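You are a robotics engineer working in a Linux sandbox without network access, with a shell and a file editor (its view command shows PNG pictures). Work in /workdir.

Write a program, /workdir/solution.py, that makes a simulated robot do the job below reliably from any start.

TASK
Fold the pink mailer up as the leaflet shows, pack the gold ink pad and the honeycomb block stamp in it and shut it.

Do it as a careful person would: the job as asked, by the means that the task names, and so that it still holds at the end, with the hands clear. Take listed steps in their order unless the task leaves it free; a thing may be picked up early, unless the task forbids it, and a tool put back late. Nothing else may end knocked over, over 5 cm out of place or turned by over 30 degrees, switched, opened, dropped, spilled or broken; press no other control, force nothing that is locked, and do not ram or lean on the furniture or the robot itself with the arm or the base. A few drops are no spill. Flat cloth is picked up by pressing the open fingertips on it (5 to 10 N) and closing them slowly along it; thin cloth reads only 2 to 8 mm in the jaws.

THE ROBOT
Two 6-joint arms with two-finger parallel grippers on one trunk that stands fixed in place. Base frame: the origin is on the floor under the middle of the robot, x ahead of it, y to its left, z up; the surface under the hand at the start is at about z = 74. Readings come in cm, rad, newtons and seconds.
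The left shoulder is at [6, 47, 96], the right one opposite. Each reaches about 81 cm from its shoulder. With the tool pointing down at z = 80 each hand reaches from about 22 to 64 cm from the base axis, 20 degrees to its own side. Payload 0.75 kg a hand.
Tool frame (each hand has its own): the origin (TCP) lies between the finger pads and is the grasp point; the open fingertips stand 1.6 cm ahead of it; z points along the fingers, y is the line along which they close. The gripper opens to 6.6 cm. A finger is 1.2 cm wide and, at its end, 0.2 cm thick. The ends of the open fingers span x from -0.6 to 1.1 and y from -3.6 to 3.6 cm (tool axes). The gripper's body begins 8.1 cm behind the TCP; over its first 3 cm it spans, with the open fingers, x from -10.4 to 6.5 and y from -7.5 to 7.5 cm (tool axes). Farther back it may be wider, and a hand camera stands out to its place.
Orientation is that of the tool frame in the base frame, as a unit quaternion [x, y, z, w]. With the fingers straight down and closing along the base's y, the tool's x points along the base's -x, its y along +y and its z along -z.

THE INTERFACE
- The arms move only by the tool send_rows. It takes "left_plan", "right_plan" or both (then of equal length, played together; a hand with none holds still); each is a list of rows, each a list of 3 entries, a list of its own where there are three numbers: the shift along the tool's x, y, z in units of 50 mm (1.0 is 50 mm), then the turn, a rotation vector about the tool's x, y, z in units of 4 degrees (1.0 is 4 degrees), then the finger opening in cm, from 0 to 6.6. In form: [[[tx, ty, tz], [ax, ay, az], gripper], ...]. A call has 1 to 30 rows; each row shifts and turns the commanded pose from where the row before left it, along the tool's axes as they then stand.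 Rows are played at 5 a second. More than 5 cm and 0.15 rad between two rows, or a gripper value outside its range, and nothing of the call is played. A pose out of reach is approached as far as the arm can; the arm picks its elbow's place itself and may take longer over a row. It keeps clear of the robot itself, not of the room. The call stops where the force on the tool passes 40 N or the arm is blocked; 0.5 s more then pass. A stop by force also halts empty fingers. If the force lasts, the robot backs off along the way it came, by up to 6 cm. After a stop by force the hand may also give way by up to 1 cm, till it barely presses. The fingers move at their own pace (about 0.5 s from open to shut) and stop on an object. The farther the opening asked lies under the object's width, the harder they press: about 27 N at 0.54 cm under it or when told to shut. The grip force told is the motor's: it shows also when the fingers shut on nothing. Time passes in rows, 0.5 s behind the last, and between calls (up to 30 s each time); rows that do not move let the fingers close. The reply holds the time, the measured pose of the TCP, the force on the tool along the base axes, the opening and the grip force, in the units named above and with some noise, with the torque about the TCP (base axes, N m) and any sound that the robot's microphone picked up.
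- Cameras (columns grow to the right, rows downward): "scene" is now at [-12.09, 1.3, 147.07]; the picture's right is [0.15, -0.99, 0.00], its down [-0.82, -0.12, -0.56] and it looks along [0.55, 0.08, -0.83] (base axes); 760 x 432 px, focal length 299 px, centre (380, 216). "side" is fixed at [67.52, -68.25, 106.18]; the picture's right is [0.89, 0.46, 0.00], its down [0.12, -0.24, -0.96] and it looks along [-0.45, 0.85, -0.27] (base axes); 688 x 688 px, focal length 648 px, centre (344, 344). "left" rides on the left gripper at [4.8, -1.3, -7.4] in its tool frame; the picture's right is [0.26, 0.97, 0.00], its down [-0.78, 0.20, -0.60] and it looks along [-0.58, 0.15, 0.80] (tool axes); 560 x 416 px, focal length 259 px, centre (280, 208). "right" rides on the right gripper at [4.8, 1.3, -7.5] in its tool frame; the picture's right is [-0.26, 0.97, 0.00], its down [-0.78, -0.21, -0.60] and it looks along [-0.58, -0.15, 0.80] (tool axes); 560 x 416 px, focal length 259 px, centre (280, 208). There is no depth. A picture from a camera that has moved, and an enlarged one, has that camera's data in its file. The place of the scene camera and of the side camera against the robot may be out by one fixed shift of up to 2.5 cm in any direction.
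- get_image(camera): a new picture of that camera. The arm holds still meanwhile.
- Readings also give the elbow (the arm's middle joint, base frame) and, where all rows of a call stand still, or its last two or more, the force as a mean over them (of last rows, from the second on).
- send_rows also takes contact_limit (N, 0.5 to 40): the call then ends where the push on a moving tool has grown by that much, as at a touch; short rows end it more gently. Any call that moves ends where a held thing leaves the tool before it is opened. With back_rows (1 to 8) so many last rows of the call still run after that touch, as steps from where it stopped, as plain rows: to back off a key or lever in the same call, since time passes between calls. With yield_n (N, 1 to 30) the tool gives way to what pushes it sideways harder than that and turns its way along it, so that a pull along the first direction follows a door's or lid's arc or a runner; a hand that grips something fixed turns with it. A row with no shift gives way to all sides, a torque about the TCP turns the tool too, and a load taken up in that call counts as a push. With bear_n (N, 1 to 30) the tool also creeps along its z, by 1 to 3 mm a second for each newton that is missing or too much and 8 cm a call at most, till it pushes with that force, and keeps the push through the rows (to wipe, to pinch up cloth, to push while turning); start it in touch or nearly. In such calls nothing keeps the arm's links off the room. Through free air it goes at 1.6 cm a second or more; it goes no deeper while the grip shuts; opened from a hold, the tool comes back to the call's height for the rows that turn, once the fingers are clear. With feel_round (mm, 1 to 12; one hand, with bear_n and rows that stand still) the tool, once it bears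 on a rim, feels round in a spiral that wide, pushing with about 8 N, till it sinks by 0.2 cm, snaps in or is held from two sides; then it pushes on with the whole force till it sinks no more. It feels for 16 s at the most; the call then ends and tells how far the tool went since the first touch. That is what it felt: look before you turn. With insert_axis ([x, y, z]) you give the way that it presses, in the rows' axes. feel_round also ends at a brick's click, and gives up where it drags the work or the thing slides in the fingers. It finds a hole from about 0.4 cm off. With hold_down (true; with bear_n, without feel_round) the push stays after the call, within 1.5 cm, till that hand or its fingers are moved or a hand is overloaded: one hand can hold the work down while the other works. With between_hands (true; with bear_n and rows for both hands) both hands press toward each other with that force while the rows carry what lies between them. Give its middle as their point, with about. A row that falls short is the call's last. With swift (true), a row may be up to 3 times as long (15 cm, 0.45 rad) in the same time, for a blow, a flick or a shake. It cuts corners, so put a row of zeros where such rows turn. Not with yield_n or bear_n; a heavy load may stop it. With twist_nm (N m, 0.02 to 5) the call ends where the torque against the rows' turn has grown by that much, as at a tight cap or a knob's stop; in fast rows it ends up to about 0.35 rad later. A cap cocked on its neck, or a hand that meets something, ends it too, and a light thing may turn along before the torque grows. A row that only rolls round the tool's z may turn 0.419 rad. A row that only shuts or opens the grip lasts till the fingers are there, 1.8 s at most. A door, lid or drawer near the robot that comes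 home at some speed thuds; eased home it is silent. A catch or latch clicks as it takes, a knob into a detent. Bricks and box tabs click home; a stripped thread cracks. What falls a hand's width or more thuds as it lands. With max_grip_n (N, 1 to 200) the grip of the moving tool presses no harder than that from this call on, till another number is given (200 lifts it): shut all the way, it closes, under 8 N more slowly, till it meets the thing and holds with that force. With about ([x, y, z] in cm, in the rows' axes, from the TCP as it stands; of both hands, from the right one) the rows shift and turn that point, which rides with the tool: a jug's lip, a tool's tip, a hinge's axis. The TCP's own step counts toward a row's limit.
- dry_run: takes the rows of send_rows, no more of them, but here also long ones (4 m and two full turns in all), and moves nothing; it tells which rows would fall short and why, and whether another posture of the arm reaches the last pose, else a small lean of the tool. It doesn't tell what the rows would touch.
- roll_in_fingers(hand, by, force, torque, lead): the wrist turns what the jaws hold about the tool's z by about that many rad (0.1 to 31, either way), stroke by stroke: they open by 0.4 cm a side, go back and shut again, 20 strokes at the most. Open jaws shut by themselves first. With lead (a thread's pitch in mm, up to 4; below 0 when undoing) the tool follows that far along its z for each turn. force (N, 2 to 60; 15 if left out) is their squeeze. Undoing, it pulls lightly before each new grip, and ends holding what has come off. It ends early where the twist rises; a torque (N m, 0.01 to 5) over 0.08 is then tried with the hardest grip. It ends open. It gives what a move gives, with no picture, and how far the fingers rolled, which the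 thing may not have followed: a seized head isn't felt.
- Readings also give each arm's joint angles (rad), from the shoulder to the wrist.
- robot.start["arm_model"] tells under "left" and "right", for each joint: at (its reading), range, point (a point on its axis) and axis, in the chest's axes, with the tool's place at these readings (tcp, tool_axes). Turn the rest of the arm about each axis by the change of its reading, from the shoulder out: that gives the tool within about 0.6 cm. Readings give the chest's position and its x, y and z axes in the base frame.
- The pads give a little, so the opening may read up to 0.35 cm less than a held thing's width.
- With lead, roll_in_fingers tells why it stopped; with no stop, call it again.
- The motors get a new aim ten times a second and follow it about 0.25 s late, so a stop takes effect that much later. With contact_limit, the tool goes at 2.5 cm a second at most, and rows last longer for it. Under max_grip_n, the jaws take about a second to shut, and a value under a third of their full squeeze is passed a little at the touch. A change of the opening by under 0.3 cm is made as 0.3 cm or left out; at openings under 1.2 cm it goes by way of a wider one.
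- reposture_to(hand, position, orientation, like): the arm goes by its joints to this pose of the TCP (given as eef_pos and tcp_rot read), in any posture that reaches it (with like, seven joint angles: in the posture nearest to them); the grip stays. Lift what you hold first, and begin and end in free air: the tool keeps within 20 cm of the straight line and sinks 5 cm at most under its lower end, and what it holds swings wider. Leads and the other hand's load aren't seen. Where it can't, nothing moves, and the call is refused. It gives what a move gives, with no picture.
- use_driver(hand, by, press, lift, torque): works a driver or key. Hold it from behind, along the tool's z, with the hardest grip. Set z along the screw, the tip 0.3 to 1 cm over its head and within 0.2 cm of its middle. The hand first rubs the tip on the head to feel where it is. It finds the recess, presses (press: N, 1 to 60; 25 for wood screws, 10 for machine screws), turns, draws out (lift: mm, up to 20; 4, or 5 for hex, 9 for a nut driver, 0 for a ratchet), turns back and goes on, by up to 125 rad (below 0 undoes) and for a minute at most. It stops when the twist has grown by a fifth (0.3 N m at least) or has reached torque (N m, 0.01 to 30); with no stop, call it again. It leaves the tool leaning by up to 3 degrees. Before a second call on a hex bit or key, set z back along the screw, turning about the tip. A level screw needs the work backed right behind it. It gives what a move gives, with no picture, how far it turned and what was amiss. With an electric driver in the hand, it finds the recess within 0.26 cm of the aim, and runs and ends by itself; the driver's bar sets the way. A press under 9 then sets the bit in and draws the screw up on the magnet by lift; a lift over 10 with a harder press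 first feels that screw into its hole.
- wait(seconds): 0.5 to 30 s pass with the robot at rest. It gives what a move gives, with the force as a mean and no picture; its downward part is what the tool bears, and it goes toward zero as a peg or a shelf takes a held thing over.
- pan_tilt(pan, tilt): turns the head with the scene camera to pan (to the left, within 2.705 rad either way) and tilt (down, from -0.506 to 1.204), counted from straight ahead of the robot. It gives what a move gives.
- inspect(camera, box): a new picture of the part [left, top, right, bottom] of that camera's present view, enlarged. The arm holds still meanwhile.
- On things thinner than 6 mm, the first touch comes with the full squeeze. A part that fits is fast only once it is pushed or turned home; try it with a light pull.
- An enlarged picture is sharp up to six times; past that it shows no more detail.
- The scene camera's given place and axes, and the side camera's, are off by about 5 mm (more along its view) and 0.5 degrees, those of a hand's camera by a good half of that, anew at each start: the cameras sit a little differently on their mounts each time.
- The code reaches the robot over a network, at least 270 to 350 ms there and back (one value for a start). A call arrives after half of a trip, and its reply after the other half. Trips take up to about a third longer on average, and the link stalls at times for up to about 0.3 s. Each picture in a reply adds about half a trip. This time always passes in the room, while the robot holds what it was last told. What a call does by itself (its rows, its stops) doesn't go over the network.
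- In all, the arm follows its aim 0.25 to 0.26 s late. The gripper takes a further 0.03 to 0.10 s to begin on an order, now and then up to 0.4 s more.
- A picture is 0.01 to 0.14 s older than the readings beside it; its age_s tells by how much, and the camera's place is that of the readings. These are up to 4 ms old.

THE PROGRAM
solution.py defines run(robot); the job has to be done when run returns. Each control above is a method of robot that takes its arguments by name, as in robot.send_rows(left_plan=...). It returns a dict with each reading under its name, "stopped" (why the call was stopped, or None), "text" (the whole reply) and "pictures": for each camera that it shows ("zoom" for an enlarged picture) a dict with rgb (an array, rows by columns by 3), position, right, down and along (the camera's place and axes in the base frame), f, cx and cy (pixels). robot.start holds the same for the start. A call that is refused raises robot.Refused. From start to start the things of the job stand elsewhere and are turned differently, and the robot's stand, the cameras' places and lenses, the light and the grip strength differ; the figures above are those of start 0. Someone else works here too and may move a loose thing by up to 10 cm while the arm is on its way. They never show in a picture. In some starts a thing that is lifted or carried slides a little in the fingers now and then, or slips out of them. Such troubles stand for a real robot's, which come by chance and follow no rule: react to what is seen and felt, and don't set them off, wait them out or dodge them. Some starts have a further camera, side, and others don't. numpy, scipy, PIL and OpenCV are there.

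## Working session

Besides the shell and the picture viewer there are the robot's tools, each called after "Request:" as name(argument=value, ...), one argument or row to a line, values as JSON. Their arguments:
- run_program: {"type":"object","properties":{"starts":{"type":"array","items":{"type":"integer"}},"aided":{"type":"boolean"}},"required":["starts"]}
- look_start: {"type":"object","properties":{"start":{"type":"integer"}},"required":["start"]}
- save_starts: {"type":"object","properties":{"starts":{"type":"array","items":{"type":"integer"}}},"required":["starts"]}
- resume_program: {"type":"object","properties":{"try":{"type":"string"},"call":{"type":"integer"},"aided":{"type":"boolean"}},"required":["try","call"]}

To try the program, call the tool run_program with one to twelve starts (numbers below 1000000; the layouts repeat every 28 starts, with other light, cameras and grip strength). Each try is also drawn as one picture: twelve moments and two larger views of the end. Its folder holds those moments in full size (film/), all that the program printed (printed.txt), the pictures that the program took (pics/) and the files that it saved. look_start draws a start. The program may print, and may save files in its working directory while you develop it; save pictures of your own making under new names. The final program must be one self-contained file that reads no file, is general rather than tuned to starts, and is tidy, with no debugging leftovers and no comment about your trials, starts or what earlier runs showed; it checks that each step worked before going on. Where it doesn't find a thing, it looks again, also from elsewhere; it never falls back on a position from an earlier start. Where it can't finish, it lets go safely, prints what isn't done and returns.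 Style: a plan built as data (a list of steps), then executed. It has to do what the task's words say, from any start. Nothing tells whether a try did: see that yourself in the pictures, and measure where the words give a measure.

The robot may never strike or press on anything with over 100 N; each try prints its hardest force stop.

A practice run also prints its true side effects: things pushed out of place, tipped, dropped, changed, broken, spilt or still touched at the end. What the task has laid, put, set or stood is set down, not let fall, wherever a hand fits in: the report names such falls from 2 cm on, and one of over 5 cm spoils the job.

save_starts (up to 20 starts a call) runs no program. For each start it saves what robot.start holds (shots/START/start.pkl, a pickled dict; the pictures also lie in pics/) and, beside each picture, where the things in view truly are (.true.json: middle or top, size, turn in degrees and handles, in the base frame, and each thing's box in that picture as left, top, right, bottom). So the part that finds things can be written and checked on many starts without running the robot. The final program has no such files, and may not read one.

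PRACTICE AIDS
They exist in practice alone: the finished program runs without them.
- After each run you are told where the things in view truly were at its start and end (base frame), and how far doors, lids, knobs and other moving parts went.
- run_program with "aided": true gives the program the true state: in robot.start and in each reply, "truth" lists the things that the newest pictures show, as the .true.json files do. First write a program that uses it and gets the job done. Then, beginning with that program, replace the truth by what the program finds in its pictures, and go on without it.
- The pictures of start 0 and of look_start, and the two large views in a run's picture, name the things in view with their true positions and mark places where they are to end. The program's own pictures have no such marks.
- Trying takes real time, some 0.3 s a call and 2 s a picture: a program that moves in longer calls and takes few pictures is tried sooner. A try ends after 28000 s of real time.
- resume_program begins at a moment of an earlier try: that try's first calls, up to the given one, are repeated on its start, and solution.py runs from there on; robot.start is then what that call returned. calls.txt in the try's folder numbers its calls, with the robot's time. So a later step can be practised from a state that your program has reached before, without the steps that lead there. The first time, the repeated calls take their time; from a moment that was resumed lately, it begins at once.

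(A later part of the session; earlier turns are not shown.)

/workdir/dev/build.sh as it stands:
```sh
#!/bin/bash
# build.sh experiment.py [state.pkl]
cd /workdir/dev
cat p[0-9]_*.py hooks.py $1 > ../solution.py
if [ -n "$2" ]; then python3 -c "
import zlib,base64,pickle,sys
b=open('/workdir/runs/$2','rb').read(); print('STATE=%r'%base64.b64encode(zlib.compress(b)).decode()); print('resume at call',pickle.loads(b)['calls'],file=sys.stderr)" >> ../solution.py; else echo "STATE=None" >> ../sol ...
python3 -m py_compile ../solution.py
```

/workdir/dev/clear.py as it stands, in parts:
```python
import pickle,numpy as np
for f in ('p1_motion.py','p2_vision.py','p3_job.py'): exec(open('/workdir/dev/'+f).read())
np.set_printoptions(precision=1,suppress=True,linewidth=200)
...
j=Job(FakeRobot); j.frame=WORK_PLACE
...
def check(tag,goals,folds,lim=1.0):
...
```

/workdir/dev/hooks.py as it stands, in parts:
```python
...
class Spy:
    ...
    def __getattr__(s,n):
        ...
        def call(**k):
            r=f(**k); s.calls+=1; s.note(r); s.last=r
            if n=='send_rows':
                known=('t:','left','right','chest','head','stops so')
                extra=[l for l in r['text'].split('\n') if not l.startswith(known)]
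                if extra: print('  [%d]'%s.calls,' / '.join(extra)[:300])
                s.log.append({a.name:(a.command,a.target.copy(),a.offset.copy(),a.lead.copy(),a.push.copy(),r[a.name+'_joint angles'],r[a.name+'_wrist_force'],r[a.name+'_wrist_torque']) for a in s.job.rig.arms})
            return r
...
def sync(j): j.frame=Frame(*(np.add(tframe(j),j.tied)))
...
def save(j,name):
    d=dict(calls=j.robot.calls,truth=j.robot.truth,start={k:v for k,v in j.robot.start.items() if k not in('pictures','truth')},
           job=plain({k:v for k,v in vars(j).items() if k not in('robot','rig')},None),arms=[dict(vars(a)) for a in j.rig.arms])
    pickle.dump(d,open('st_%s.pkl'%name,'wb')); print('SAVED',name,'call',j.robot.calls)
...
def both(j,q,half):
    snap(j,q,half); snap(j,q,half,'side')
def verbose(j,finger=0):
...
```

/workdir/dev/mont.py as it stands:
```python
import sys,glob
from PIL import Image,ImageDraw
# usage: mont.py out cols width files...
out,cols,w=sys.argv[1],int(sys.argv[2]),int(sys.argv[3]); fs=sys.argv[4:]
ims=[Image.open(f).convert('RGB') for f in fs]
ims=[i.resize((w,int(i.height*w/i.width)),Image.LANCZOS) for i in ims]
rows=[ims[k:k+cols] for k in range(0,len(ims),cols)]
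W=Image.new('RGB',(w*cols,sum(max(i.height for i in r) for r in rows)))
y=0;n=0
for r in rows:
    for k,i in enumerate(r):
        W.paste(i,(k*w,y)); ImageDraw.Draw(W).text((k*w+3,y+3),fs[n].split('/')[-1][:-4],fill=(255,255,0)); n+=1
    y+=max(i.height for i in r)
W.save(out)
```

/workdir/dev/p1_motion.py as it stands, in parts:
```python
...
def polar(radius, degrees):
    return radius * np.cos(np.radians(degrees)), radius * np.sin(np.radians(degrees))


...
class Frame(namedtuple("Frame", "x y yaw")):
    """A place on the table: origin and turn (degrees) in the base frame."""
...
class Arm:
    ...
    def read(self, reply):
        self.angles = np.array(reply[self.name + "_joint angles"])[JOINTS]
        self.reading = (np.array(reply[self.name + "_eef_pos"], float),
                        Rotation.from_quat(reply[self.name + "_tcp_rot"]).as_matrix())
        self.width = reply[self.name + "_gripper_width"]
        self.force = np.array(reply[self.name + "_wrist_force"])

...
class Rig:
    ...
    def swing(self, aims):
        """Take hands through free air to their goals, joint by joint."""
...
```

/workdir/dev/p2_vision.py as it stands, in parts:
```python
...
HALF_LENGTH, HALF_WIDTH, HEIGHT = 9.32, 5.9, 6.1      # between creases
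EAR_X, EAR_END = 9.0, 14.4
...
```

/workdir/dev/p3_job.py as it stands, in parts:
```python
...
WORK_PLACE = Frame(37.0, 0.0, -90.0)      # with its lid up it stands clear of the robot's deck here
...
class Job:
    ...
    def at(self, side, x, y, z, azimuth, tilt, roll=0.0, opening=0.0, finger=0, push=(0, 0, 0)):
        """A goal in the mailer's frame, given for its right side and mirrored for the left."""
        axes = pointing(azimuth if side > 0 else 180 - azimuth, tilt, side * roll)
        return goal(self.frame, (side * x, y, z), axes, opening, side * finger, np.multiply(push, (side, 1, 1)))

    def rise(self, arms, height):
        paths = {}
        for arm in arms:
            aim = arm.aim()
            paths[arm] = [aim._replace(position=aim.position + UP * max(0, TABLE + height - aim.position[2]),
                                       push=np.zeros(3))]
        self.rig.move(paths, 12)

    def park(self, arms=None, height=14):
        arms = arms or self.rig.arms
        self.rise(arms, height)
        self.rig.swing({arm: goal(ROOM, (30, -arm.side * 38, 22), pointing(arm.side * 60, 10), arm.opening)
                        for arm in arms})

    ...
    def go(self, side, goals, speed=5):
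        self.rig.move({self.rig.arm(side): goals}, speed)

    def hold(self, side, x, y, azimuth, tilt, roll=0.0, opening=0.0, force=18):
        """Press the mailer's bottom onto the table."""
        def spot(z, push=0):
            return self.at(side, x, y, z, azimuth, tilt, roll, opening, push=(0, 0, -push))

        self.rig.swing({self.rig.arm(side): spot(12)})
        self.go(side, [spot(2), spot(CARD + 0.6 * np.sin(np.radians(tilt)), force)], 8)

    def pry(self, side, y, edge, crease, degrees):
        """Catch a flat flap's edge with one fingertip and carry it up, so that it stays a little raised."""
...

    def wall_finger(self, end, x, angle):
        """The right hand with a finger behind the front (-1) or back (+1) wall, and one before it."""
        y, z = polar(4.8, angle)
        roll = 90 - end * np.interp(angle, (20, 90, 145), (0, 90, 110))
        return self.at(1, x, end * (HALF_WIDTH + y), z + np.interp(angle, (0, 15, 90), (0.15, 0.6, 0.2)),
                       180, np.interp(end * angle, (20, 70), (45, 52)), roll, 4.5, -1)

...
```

View /workdir/dev/m1.png

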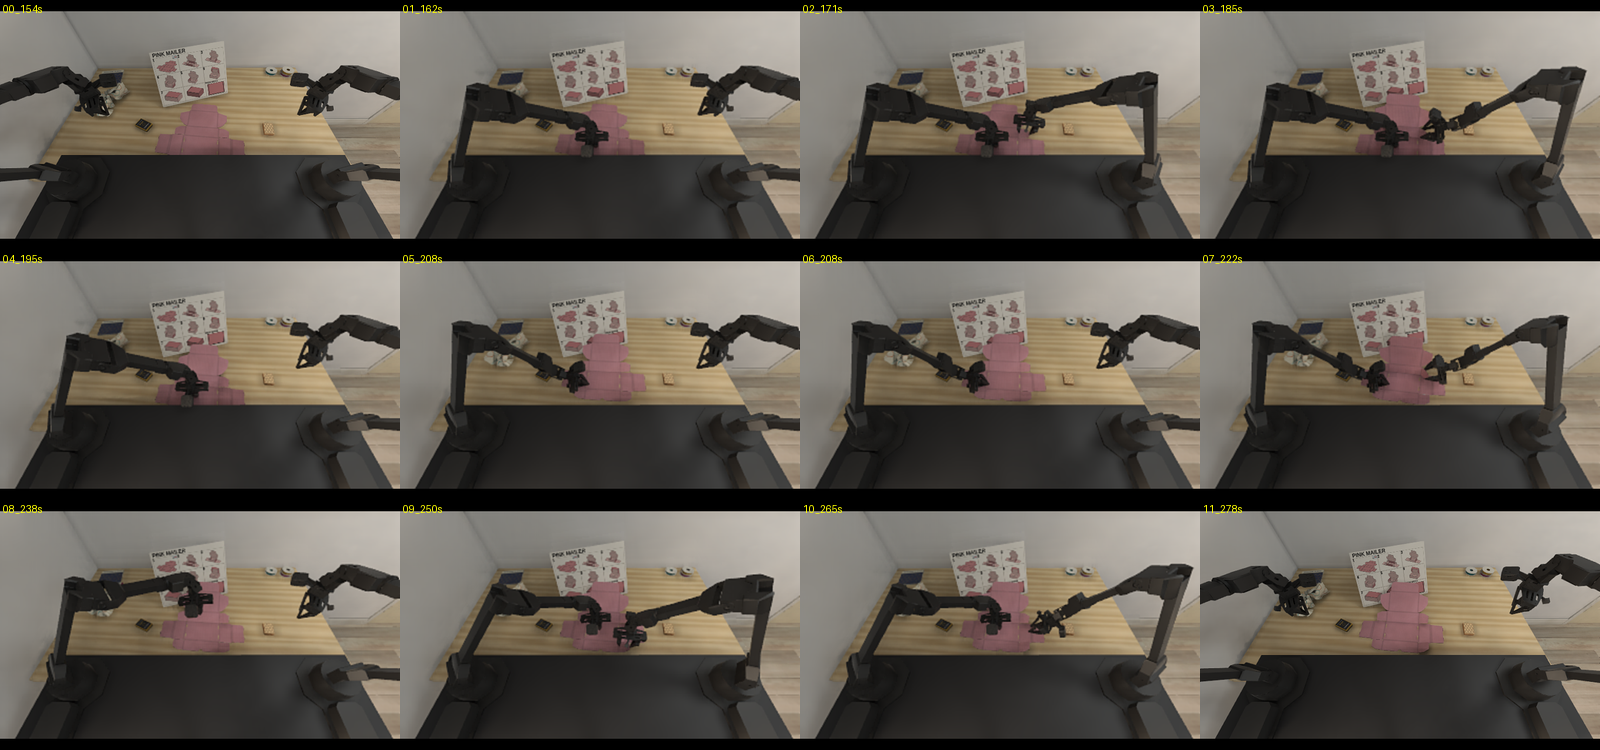

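```bash
cd /workdir/dev
python3 - <<'E'
s=open('hooks.py').read()
s=s.replace("known=('t:','left','right','chest','head','stops so')","known=('t:','chest','head','stops so')+tuple(h+k for h in ('left_','right_') for k in ('eef','tcp','wrist','gripper','joint','elbow'))")
open('hooks.py','w').write(s)
s=open('p3_job.py').read()
i=s.index('    def wall_finger')
s=s[:i]+'''    def wall_finger(self, end, x, angle, force=0.0):
        """The right hand with a finger behind the front (-1) or back (+1) wall, and one before it."""
        y, z = polar(5.0, angle)
        roll = 90 - end * np.interp(angle, (20, 90, 145), (0, 90, 110))
        push = polar(force, angle + 90)
        return self.at(1, x, end * (HALF_WIDTH + y), z + np.interp(angle, (0, 15, 90), (0.15, 0.4, 0.2)), 180,
                       np.interp(end * angle, (20, 70), (45, 52)), roll, 4.5, -1, (0, end * push[0], push[1]))

    def sweep_wall(self, end, first, last):
        self.rig.swing({self.rig.right: self.wall_finger(end, 17, max(first, 30))})
        self.go(1, [self.wall_finger(end, 16.5, first), self.wall_finger(end, 11, first)], 7)
        self.go(1, [self.wall_finger(end, 8.0, first)], 3)
        self.go(1, [self.wall_finger(end, 8.0, angle, 2.5 + 0.055 * angle) for angle in np.linspace(first, last, 12)], 4)
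        back = 0.5 * last - 12
        self.go(1, [self.wall_finger(end, 8.2, angle) for angle in np.linspace(last, back, 4)]
                + [self.wall_finger(end, 17, back)], 7)
'''
open('p3_job.py','w').write(s)
E
cat > c1.py <<'E'
exec(open('clear.py').read())
for az,t in((90,45),(105,45),(120,45),(105,40)):
  H=j.at(-1,0,-1,.9,az,t,180)
  for a in (110,130): check('b %d %d'%(a,az),{-1:H,1:j.wall_finger(1,8.2,a)},{'back':a,('back ear',1):20},.6)
E
python3 c1.py
```

```text
b 110 90 | L q=[ 73  51  81 -61  51 -66], dummy/deck 0.0, R q=[  33   36  110   91   41 -142], f-1/back -0.1, f-1/lid 0.1, f-1/back earR -0.1, f-1/wingR 0.2, hands 5.1
b 130 90 | L q=[ 73  51  81 -61  51 -66], cam/lid THRU, cam/tuck 0.6, dummy/deck 0.0, R q=[  34   37  112   96   41 -154], f-1/back -0.1, f-1/lid 0.4, f-1/back earR -0.1, f-1/wingR 0.5, f+1/wingR 0.5, hands 4.9
b 110 105 | L q=[ 71  46  92 -74  37 -64], dummy/deck 0.0, R q=[  33   36  110   91   41 -142], f-1/back -0.1, f-1/lid 0.1, f-1/back earR -0.1, f-1/wingR 0.2, hands 7.4
b 130 105 | L q=[ 71  46  92 -74  37 -64], cam/lid THRU, dummy/deck 0.0, R q=[  34   37  112   96   41 -154], f-1/back -0.1, f-1/lid 0.4, f-1/back earR -0.1, f-1/wingR 0.5, f+1/wingR 0.5, hands 7.0
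b 110 120 | L q=[ 67  43 100 -93  25 -58], R q=[  33   36  110   91   41 -142], f-1/back -0.1, f-1/lid 0.1, f-1/back earR -0.1, f-1/wingR 0.2, hands 7.9
b 130 120 | L q=[ 67  43 100 -93  25 -58], rail/lid 0.4, rail/wingL 0.1, cam/lid THRU, R q=[  34   37  112   96   41 -154], f-1/back -0.1, f-1/lid 0.4, f-1/back earR -0.1, f-1/wingR 0.5, f+1/wingR 0.5, hands 8.0
b 110 105 | L q=[ 69  45  90 -63  36 -76], dummy/deck 0.2, R q=[  33   36  110   91   41 -142], f-1/back -0.1, f-1/lid 0.1, f-1/back earR -0.1, f-1/wingR 0.2, hands 6.9
b 130 105 | L q=[ 69  45  90 -63  36 -76], cam/lid THRU, dummy/deck 0.2, R q=[  34   37  112   96   41 -154], f-1/back -0.1, f-1/lid 0.4, f-1/back earR -0.1, f-1/wingR 0.5, f+1/wingR 0.5, hands 6.7
```

```bash
cd /workdir/dev; cat > x2.py <<'E'
def experiment(j):
    R=j.rig.right; L=j.rig.left; verbose(j,-1)
    j.hold(-1,0,-1,180,12,-90); sync(j)
    j.pry(1,8.6,EAR_END,EAR_X,50); sync(j)
    j.sweep_wall(1,0,105); both(j,(0,4,8),20)
    j.park([R]); sync(j); f=j.frame
    G=[]
    for p in (.25,.5,.75,1):
        j.frame=Frame(*(np.array(f)+p*np.subtract(WORK_PLACE._replace(x=37.7,y=1),f))); G.append(j.at(-1,0,-1,.4,180,12,-90,push=(0,4,-10)))
    j.go(-1,G,4); j.rise([L],12); sync(j); save(j,'slid')
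    j.hold(-1,0,-1.5,125,45,180); sync(j)
    j.sweep_wall(1,30,145); both(j,(0,4,8),20)
    j.park([R]); j.rise([L],12); sync(j); save(j,'back')
    j.hold(-1,1,1,180,12,-90); sync(j)
    j.pry(1,-8.6,EAR_END,EAR_X,50); sync(j)
    j.sweep_wall(-1,0,145); both(j,(0,4,8),20)
    j.park(); sync(j); save(j,'walls'); both(j,(0,4,8),20)
E
./build.sh x2.py 009_start3/st_flat.pkl
```

```text
resume at call 69
```

Request:
resume_program(
  try="009_start3",
  call=69,
  aided=true,
)

```text
start 3: the program ran to its end; ended at 281 s after 50 calls; force stops 0; side effects: none; picture: runs/019_start3/film.png
truly, at the start (base frame, cm): pink mailer middle [29.5, 0.7, 74.1], turned -120.0 degrees; gold ink pad middle [39.5, 32.0, 74.9], turned 152.0 degrees; pink mailer inside top [29.8, 0.5, 74.3], turned -120.0 degrees; honeycomb block stamp middle [36.8, -35.5, 74.9], turned -96.0 degrees; pink mailer right lid wing middle [39.8, -17.2, 74.1], turned to 0.0 degrees (shut 90.0, open 0.0); pink mailer right back ear middle [31.4, -13.8, 74.1], turned to 0.0 degrees (shut 90.0, open 0.0); pink mailer lid middle [44.9, -8.1, 74.1], turned to -0.0 degrees (shut 90.0, open 0.0); pink mailer left front ear middle [27.6, 15.2, 74.1], turned to -0.0 degrees (shut 90.0, open 0.0); pink mailer left outer wall middle [35.6, 11.5, 74.1], turned to -0.0 degrees (shut 90.0, open 0.0); pink mailer left wall top middle [37.3, 14.4, 74.1], turned to 0.0 degrees (shut 90.0, open 0.0); pink mailer back wall middle [37.3, -3.7, 74.1], turned to -0.0 degrees (shut 90.0, open 0.0); pink mailer left inner wall middle [39.0, 17.3, 74.1], turned to 0.0 degrees (shut 90.0, open 0.0); pink mailer tuck flap middle [52.2, -12.3, 74.1], turned to -0.0 degrees (shut 90.0, open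 0.0); pink mailer right outer wall middle [23.3, -10.1, 74.1], turned to -0.0 degrees (shut 90.0, open 0.0); pink mailer right wall top middle [21.7, -13.0, 74.1], turned to 0.0 degrees (shut 90.0, open 0.0); pink mailer right inner wall middle [20.0, -15.9, 74.1], turned to 0.0 degrees (shut 90.0, open 0.0)
truly, at the end (base frame, cm): pink mailer middle [36.6, 0.8, 74.1], turned -92.0 degrees; gold ink pad middle [39.5, 32.0, 74.9], turned 152.0 degrees; pink mailer inside top [37.0, 0.8, 74.3], turned -92.0 degrees; honeycomb block stamp middle [36.8, -35.5, 74.9], turned -96.0 degrees; pink mailer left inner wall middle [37.2, 19.9, 74.2], turned to 0.0 degrees (shut 90.0, open 0.0); pink mailer right inner wall middle [35.9, -18.3, 74.2], turned to 0.0 degrees (shut 90.0, open 0.0); pink mailer left wall top middle [37.1, 16.6, 74.2], turned to 1.0 degrees (shut 90.0, open 0.0); pink mailer left front ear middle [30.0, 12.6, 76.9], turned to -6.5 degrees (shut 90.0, open 0.0); pink mailer right wall top middle [36.0, -15.0, 74.2], turned to 0.3 degrees (shut 90.0, open 0.0); pink mailer left outer wall middle [37.0, 13.2, 74.2], turned to 0.0 degrees (shut 90.0, open 0.0); pink mailer right front ear middle [29.4, -10.6, 76.9], turned to -1.9 degrees (shut 90.0, open 0.0); pink mailer right outer wall middle [36.1, -11.6, 74.2], turned to 0.0 degrees (shut 90.0, open 0.0); pink mailer left back ear middle [44.9, 12.1, 76.2], turned to 0.0 degrees (shut 90.0, open 0.0); pink mailer right back ear middle [43.4, -10.9, 76.9], turned to 21.2 degrees (shut 90.0, open 0.0); pink mailer left lid wing middle [51.2, 10.7, 82.7], turned to 0.1 degrees (shut 90.0, open 0.0); pink mailer right lid wing middle [50.4, -10.2, 82.7], turned to 1.1 degrees (shut 90.0, open 0.0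)
truly, parts that move: pink mailer right lid wing turns from 90 (shut) to 0 (open) degrees: 0 at the start, -11.9 to 1.1 on the way, 1.1 at the end; pink mailer right back ear turns from 90 (shut) to 0 (open) degrees: 0 at the start, 0 to 45 on the way, 21.2 at the end; pink mailer lid turns from 90 (shut) to 0 (open) degrees: -0 at the start, -1.8 to -0 on the way, -0.5 at the end; pink mailer left front ear turns from 90 (shut) to 0 (open) degrees: -0 at the start, -15.1 to 0.1 on the way, -6.5 at the end; pink mailer left outer wall turns from 90 (shut) to 0 (open) degrees: -0 at the start, -0 to 0.2 on the way, 0 at the end; pink mailer left wall top turns from 90 (shut) to 0 (open) degrees: 0 at the start, 0 to 1.3 on the way, 1 at the end; pink mailer back wall turns from 90 (shut) to 0 (open) degrees: -0 at the start, -0 to 97 on the way, 45.7 at the end; pink mailer left inner wall turns from 90 (shut) to 0 (open) degrees: 0 at the start, 0 to 0 on the way, 0 at the end
out the tool's z of: [0.698, -5.411]
102 hold | B=46 Rbe=21 | ([36.5, 0.3, 74.1], -93.0, 0) l[-1.3  0.7  0.4] e[-0.3 -0.3  0. ] F[-2 -2 23] w0.00
  [103] right joints allow a turn about the tool's z of: [2.094, -4.014]
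  [104] right joints allow a turn about the tool's z of: [2.094, -4.014]
104 pry | B=46 Rbe=21 | ([36.5, 0.3, 74.1], -93.0, 0) r[15.3 -8.5 -0. ] e[-0.   0.1  0.2] F[ 7 -4  5] w5.02
  [105] right joints allow a turn about the tool's z of: [2.094, -4.014]
105 pry | B=46 Rbe=21 | ([36.5, 0.3, 74.1], -93.0, 0) r[14.5 -8.4 -0. ] e[1.  0.2 0.2] F[16 -6 14] w5.14
  [106] right joints allow a turn about the tool's z of: [2.094, -4.014]
106 pry | B=46 Rbe=21 Rfe=2 | ([36.5, 0.3, 74.1], -93.0, 0) r[14.5 -8.4  0.2] e[ 1.   0.2 -0.8] F[ 4  1 -6] w5.06
  [107] right joints allow a turn about the tool's z of: [1.92, -4.014]
107 pry | B=46 Rbe=21 Rfe=40 | ([36.5, 0.3, 74.1], -93.0, 0) r[13.3 -8.3  3.4] e[ 1.3  0.3 -0.4] F[10 -2  2] w5.11
  [108] right joints allow a turn about the tool's z of: [2.094, -4.014]
108 pry | B=46 Rbe=21 Rfe=15 | ([36.5, 0.3, 74.1], -93.0, 0) r[16.3 -8.5  3.8] e[-0.1  0.1 -0. ] F[-6  2 -3] w4.99
  [109] right joints allow a turn about the tool's z of: [1.745, -2.094]
  [110] right joints allow a turn about the tool's z of: [0.698, -1.047]
110 sweep_wall | B=46 Rbe=21 Rfe=29 | ([36.5, 0.3, 74.1], -93.0, 0) r[ 11.2 -10.4   0.5] e[0.2 0.5 0.3] F[ 6 -3  3] w4.51
  [111] right joints allow a turn about the tool's z of: [0.873, -1.047]
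111 sweep_wall | B=46 F=3 Rbe=21 Rfe=40 | ([36.5, 0.3, 74.1], -93.0, 0) r[  9.1 -10.4   0.1] e[ 1.   0.6 -0.1] F[19 -7 12] w4.54
  [112] right joints allow a turn about the tool's z of: [1.745, -4.189]
112 sweep_wall | B=46 F=143 Lfe=-15 Rbe=21 Rfe=-16 | ([36.7, 0.3, 74.1], -92.0, 0) r[ 8.3 -1.3  3.3] e[0.4 0.5 0.3] F[ 10 -11  17] w4.61
  [113] right joints allow a turn about the tool's z of: [3.142, -2.967]
113 sweep_wall | B=46 F=75 Lfe=-6 Rbe=21 Rfe=-2 | ([36.7, 0.3, 74.1], -92.0, 0) r[17.1 -8.3  4.8] e[0.2 0.1 0.1] F[-3  4 -5] w4.49
  [116] left joints allow a turn about the tool's z of: [0.698, -5.236] / right joints allow a turn about the tool's z of: [2.618, -3.491]
116 rise | B=46 F=75 Lfe=-6 Rbe=21 Rfe=-2 | ([36.6, 0.8, 74.1], -92.0, 0) l[-1.2  1.3 12. ] e[-0.2  0.3 -0.4] F[ 0  1 -4] w0.00 r[17.2 -8.1 12.1] e[0.3 0.2 0.2] F[ 0  0 -5] w4.49
  [117] left joints allow a turn about the tool's z of: [2.094, -3.84] / right joints allow a turn about the tool's z of: [3.84, -2.094]
SAVED walls call 117
```

```bash
cd /workdir; sed -i "s/for k in ('eef','tcp','wrist','gripper','joint','elbow'))/for k in ('eef','tcp','wrist','gripper','joint','elbow'))+('left joints allow','right joints allow')/" dev/hooks.py; grep -v 'joints allow' runs/019_start3/printed.txt | sed -n '8,24p'; ls runs/019_start3/pics/*.png; python3 dev/mont.py dev/m1.png 4 400 runs/019_start3/film/0[3-9]*.png runs/019_start3/film/10*
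```

```text
80 sweep_wall | Rbe=45 | ([26.8, 1.0, 74.1], -95.0, 0) r[ 9.1 11.4  0.1] e[ 1.   0.6 -0. ] F[16 -8  9] w4.56
81 sweep_wall | B=93 lid=-2 Rbe=41 Rwing=-12 | ([26.8, 1.0, 74.1], -95.0, 0) r[9.5 5.7 4.5] e[ 1.4  1.  -0.5] F[7 8 1] w4.56
82 sweep_wall | B=40 lid?=-2 Rbe=21 | ([26.9, 1.0, 74.1], -95.0, 0) r[17.1  9.5  3.7] e[ 0.1 -0.2  0.1] F[-4  4 -5] w4.49
85 rise | B=40 lid?=-2 Rbe=21 | ([26.9, 1.0, 74.1], -95.0, 0) r[17.   9.9 11.6] e[0.  0.2 0.1] F[-1  0 -5] w4.49
87 experiment | B=34 Rbe=21 | ([36.8, -0.3, 74.1], -92.0, 0) l[ 0.4 -1.6  0.4] e[ 0.4 -0.6 -0. ] F[-6 -8 10] w0.00
88 rise | B=34 Rbe=21 | ([36.9, -0.1, 74.1], -92.0, 0) l[-0.1 -0.5 10.2] e[-0.1  0.5 -0.2] F[ 0  1 -4] w0.00
SAVED slid call 88
90 hold | B=34 Rbe=21 | ([36.9, -0.1, 74.1], -92.0, 0) l[ 0.1 -1.9  0.6] e[ 0.1 -0.4 -0.1] F[-7 -4 20] w0.00
92 sweep_wall | B=34 Rbe=23 | ([37.0, -0.1, 74.1], -92.0, 0) r[11.1 10.3  3. ] e[0.1 0.1 0.1] F[ 4 -6  2] w4.49
93 sweep_wall | B=39 Rbe=34 | ([37.0, -0.1, 74.1], -92.0, 0) r[ 8.5 10.5  2.8] e[ 0.5  0.3 -0.1] F[ 6 -6  2] w4.51
94 sweep_wall | B=97 Rbe=22 | ([36.7, -0.3, 74.2], -94.0, 0) r[9.4 5.  4.4] e[1.3 3.  1.2] F[-1 16 16] w4.75
95 sweep_wall | B=48 Rbe=21 | ([36.8, -0.2, 74.1], -93.0, 0) r[17.   8.1  4.2] e[-0.  -0.3 -0.4] F[-4  5 -5] w4.49
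98 rise | B=48 Rbe=21 | ([36.8, -0.2, 74.1], -93.0, 0) r[17.   8.3 11.7] e[-0.  -0.1 -0.2] F[-1  0 -4] w4.49
100 rise | B=46 Rbe=21 | ([36.5, 0.3, 74.2], -93.0, 0) l[ 0.1 -1.3 11.1] e[0.2 0.2 0.2] F[ 0 -1 -4] w0.00
SAVED back call 100
102 hold | B=46 Rbe=21 | ([36.5, 0.3, 74.1], -93.0, 0) l[-1.3  0.7  0.4] e[-0.3 -0.3  0. ] F[-2 -2 23] w0.00
104 pry | B=46 Rbe=21 | ([36.5, 0.3, 74.1], -93.0, 0) r[15.3 -8.5 -0. ] e[-0.   0.1  0.2] F[ 7 -4  5] w5.02
runs/019_start3/pics/091_zoom.png
runs/019_start3/pics/109_zoom.png
runs/019_start3/pics/110_zoom.png
runs/019_start3/pics/124_zoom.png
runs/019_start3/pics/126_zoom.png
runs/019_start3/pics/146_zoom.png
runs/019_start3/pics/147_zoom.png
runs/019_start3/pics/150_zoom.png
runs/019_start3/pics/151_zoom.png
```

View /workdir/dev/m1.png

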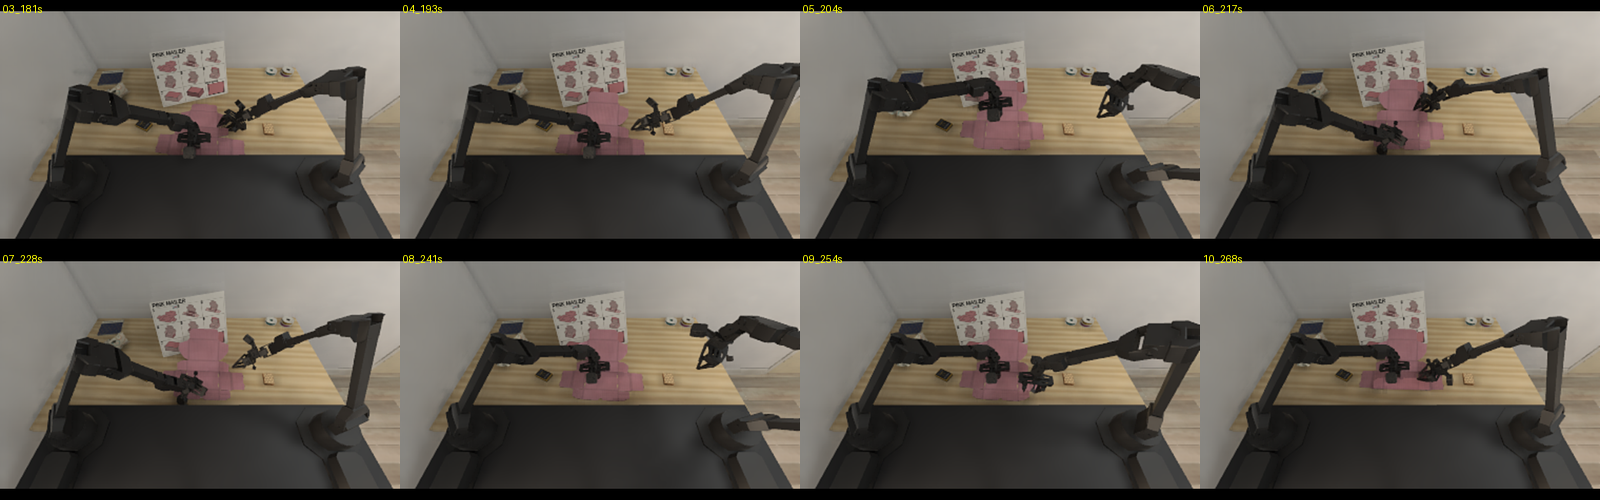

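```bash
cd /workdir; ls dev; wc -l dev/*.py
```

```text
a1.png
a2.png
build.sh
c1.py
clear.py
e1.py
e2.py
e3.py
e4.py
e5.py
fits.pkl
geom.py
hooks.py
kin.py
lib0.py
m1.png
m2.png
mont.py
p1_motion.py
p2_vision.py
p3_job.py
summ.py
t1.py
t2.py
t3.py
t4.py
t5.py
t6.py
t7.py
t8.py
t9.py
vis0.py
x1.py
x2.py
x3.py
    4 dev/c1.py
   40 dev/clear.py
   33 dev/e1.py
   16 dev/e2.py
   22 dev/e3.py
   31 dev/e4.py
   23 dev/e5.py
   18 dev/geom.py
   96 dev/hooks.py
   24 dev/kin.py
   89 dev/lib0.py
   14 dev/mont.py
  239 dev/p1_motion.py
  255 dev/p2_vision.py
  171 dev/p3_job.py
   13 dev/summ.py
    7 dev/t1.py
   11 dev/t2.py
   19 dev/t3.py
   31 dev/t4.py
   32 dev/t5.py
   22 dev/t6.py
   22 dev/t7.py
   17 dev/t8.py
   14 dev/t9.py
   83 dev/vis0.py
   16 dev/x1.py
   17 dev/x2.py
   17 dev/x3.py
 1396 total
```

```bash
cd /workdir/dev; cat p1_motion.py
```

```text
import time
from collections import namedtuple

import cv2
import numpy as np
from scipy.ndimage import map_coordinates
from scipy.optimize import least_squares, minimize
from scipy.spatial.transform import Rotation

TABLE = 74.0                    # height of the table top (all lengths in cm)
TIP = 1.6                       # fingertips ahead of the TCP
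OPEN = 6.6                      # widest opening of a gripper
UP = np.array([0.0, 0.0, 1.0])
JOINTS = [0, 1, 3, 4, 5, 6]     # the six moving joints among the seven that are read
JOINT_LAG = np.radians([0.28, 0.45, 0.5, 0.4, 0.3, 0.4])        # how far friction holds a joint back
JOINT_STIFFNESS = np.array([160.0, 260.0, 180.0, 40.0, 40.0, 15.0])  # N m per rad


class Failed(Exception):
    """A step did not get its result."""


# ---------------------------------------------------------------- geometry

def turn(vector):
    """Rotation matrix of a rotation vector (rad)."""
    return cv2.Rodrigues(np.asarray(vector, float))[0]


def turn_vector(matrix):
    return Rotation.from_matrix(matrix).as_rotvec()


def about(axis, degrees):
    return turn(np.eye(3)["xyz".index(axis)] * np.radians(degrees))


def polar(radius, degrees):
    return radius * np.cos(np.radians(degrees)), radius * np.sin(np.radians(degrees))


def pointing(azimuth, tilt, roll=0.0):
    """Tool axes with the fingers leaning from straight down toward an azimuth; at roll 0 they close level."""
    return about("z", azimuth) @ about("y", 180 - tilt) @ about("z", roll)


class Frame(namedtuple("Frame", "x y yaw")):
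    """A place on the table: origin and turn (degrees) in the base frame."""

    @property
    def axes(self):
        return about("z", self.yaw)

    def world(self, points):
        return np.asarray(points, float) @ self.axes.T + [self.x, self.y, TABLE]

    def local(self, points):
        return (np.asarray(points, float) - [self.x, self.y, TABLE]) @ self.axes


# Where a hand is to be: TCP, tool axes, opening, and the force (N) that it is to put on what it touches.
Goal = namedtuple("Goal", "position axes opening push")


def goal(frame, point, axes, opening=0.0, finger=0, push=(0, 0, 0)):
    """The goal that puts a fingertip (-1, +1, or 0 for midway between the two) on a point of a frame."""
    axes = frame.axes @ axes
    return Goal(frame.world(point) - axes @ [0, finger * opening / 2, TIP], axes, opening,
                frame.axes @ np.asarray(push, float))


# ---------------------------------------------------------------- arms

class Arm:
    """One arm's kinematics. True joint angles are the read ones plus `offset`."""

    def __init__(self, name, start):
        model = start["arm_model"][name]
        chest = np.array(start["chest position"])
        self.name = name
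        self.side = 1 if name == "right" else -1
        self.rest = np.array(model["at"])[JOINTS]
        self.limits = np.array(model["range"])[JOINTS] + [0.06, -0.06]
        self.points = np.array(model["point"])[JOINTS] + chest
        self.joint_axes = np.array([a / np.linalg.norm(a) for a in np.array(model["axis"])[JOINTS]])
        self.tcp = np.array(model["tcp"]) + chest
        self.tool = Rotation.from_matrix(np.array(model["tool_axes"]).T).as_matrix()
        self.offset = np.zeros(6)
        self.mount = np.zeros(6)
        self.read(start)
        self.opening = float(np.clip(self.width, 0, OPEN))
        self.restart()

    def read(self, reply):
        self.angles = np.array(reply[self.name + "_joint angles"])[JOINTS]
        self.reading = (np.array(reply[self.name + "_eef_pos"], float),
                        Rotation.from_quat(reply[self.name + "_tcp_rot"]).as_matrix())
        self.width = reply[self.name + "_gripper_width"]
        self.force = np.array(reply[self.name + "_wrist_force"])

    def restart(self):
        """Go on from where the arm is, as the robot does after a stop."""
        self.command = self.reading
        self.target = self.angles + self.offset
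        self.lead = np.zeros(6)
        self.push = np.zeros(3)

    def forward(self, angles):
        """TCP, tool axes and Jacobian."""
        axes, shift, points, lines = np.eye(3), np.zeros(3), [], []
        for point, axis, change in zip(self.points, self.joint_axes, angles - self.rest):
            points.append(axes @ point + shift)
            lines.append(axes @ axis)
            step = turn(lines[-1] * change)
            axes, shift = step @ axes, step @ (shift - points[-1]) + points[-1]
        tcp, lines = axes @ self.tcp + shift, np.array(lines)
        return tcp, axes @ self.tool, np.vstack([np.cross(lines, tcp - points).T, lines.T])

    def inverse(self, position, axes, angles):
        """Joint angles near the given ones for a pose, and by how much (cm) they miss it."""
        weight = np.array([1, 1, 1, 12, 12, 12])
        for _ in range(80):
            tcp, tool, jacobian = self.forward(angles)
            error = np.r_[position - tcp, turn_vector(axes @ tool.T)] * weight
            if np.linalg.norm(error) < 0.01:
                break
            jacobian = jacobian * weight[:, None]
            step = np.linalg.solve(jacobian.T @ jacobian + 0.2 * np.eye(6), jacobian.T @ error)
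            angles = np.clip(angles + step * min(1, 0.3 / np.abs(step).max()), *self.limits.T)
        return angles, np.linalg.norm(error)

    def posture(self, aim):
        """Joint angles for a goal with the wrist bent the usual way, or None if it is out of reach."""
        heading = np.arctan2(*(aim.position - self.points[0])[1::-1]) * self.joint_axes[0, 2]
        for roll in (0, -2, 2):
            angles, miss = self.inverse(aim.position, aim.axes, np.array([heading, 0.4, 1.6, 0, 1.0, roll]))
            if miss < 0.05 and angles[4] > 0:
                return angles
        return None

    def pose(self):
        """The true TCP and tool axes."""
        return self.forward(self.angles + self.offset)[:2]

    def fingertip(self, finger=0):
        position, axes = self.pose()
        return position + axes @ [0, finger * self.width / 2, TIP]

    def aim(self):
        """The goal that the hand was last given."""
        return Goal(*self.forward(self.target)[:2], self.opening, self.push)

    def row(self, angles, opening, push):
        """The row that leads to true joint angles, allowing for joint friction and for a push."""
        change = angles - self.target
        self.lead = np.clip(self.lead + 3 * change, -JOINT_LAG, JOINT_LAG)
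        self.target, self.opening, self.push = angles, opening, push
        give = self.forward(angles)[2][:3].T @ push / 100 / JOINT_STIFFNESS
        position, axes, _ = self.forward(angles - self.offset + self.lead + give)
        shift = self.command[1].T @ (position - self.command[0])
        rotation = turn_vector(self.command[1].T @ axes)
        shift *= min(1, 4.9 / max(np.linalg.norm(shift), 1e-9))
        rotation *= min(1, 0.148 / max(np.linalg.norm(rotation), 1e-9))
        self.command = (self.command[0] + self.command[1] @ shift, self.command[1] @ turn(rotation))
        return [(shift / 5).tolist(), (np.degrees(rotation) / 4).tolist(), float(np.clip(opening, 0, OPEN))]


class Rig:
    """Moves the arms through goals."""

    def __init__(self, robot):
        self.robot = robot
        self.left, self.right = Arm("left", robot.start), Arm("right", robot.start)
        self.arms = (self.left, self.right)
        self.heard = ""

    def arm(self, side):
        return self.right if side > 0 else self.left

    def take(self, reply):
        for arm in self.arms:
            arm.read(reply)
        self.heard += reply["text"]
        return reply

    def play(self, tracks, **options):
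        """Play lists of (joint angles, opening, push), one list per arm, all of one length."""
        length = len(next(iter(tracks.values())))
        for first in range(0, length, 30):
            plans = {arm.name + "_plan": [arm.row(*entry) for entry in track[first:first + 30]]
                     for arm, track in tracks.items()}
            reply = self.take(self.robot.send_rows(**plans, **options))
            if reply["stopped"]:
                for arm in tracks:
                    arm.restart()
                raise Failed(reply["stopped"])

    def move(self, paths, speed=8.0, **options):
        """Take each hand along straight lines through its goals, in step with the other (speed in cm/s)."""
        last = {arm: arm.aim() for arm in paths}
        angles = {arm: arm.target for arm in paths}
        tracks = {arm: [] for arm in paths}
        for index in range(max(map(len, paths.values()))):
            aims = {arm: path[min(index, len(path) - 1)] for arm, path in paths.items()}
            turns = {arm: turn_vector(last[arm].axes.T @ aims[arm].axes) for arm in paths}
            rows = int(np.ceil(max(max(np.linalg.norm(aims[arm].position - last[arm].position) * 5 / speed,
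                                       np.linalg.norm(turns[arm]) / 0.11,
                                       np.linalg.norm(aims[arm].push - last[arm].push) / 5,
                                       abs(aims[arm].opening - last[arm].opening) * 2 / speed, 1)
                                   for arm in paths) - 0.01))
            for arm in paths:
                a, b = last[arm], aims[arm]
                for part in np.arange(1, rows + 1) / rows:
                    angles[arm], miss = arm.inverse(a.position + part * (b.position - a.position),
                                                    a.axes @ turn(part * turns[arm]), angles[arm])
                    if miss > 0.3:
                        raise Failed(f"the {arm.name} hand cannot reach {np.round(b.position)}")
                    tracks[arm].append((angles[arm], a.opening + part * (b.opening - a.opening),
                                        a.push + part * (b.push - a.push)))
            last = aims
        self.play(tracks, **options)

    def swing(self, aims):
        """Take hands through free air to their goals, joint by joint."""
        ends = {arm: arm.posture(aim) for arm, aim in aims.items()}
        rows = 1
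        for arm, end in ends.items():
            if end is None:
                raise Failed(f"the {arm.name} hand cannot reach {np.round(aims[arm].position)}")
            for part in np.linspace(0, 1, 5):
                rate = arm.forward(arm.target + part * (end - arm.target))[2] @ (end - arm.target)
                rows = max(rows, np.linalg.norm(rate[:3]) / 3.5, np.linalg.norm(rate[3:]) / 0.12,
                           np.abs(end - arm.target).max() / 0.15)
        parts = np.linspace(0, 1, int(np.ceil(rows)) + 1)[1:]
        self.play({arm: [(arm.target + part * (end - arm.target), aims[arm].opening, np.zeros(3)) for part in parts]
                   for arm, end in ends.items()})

    def pause(self, seconds=0.5):
        self.take(self.robot.wait(seconds=seconds))
```

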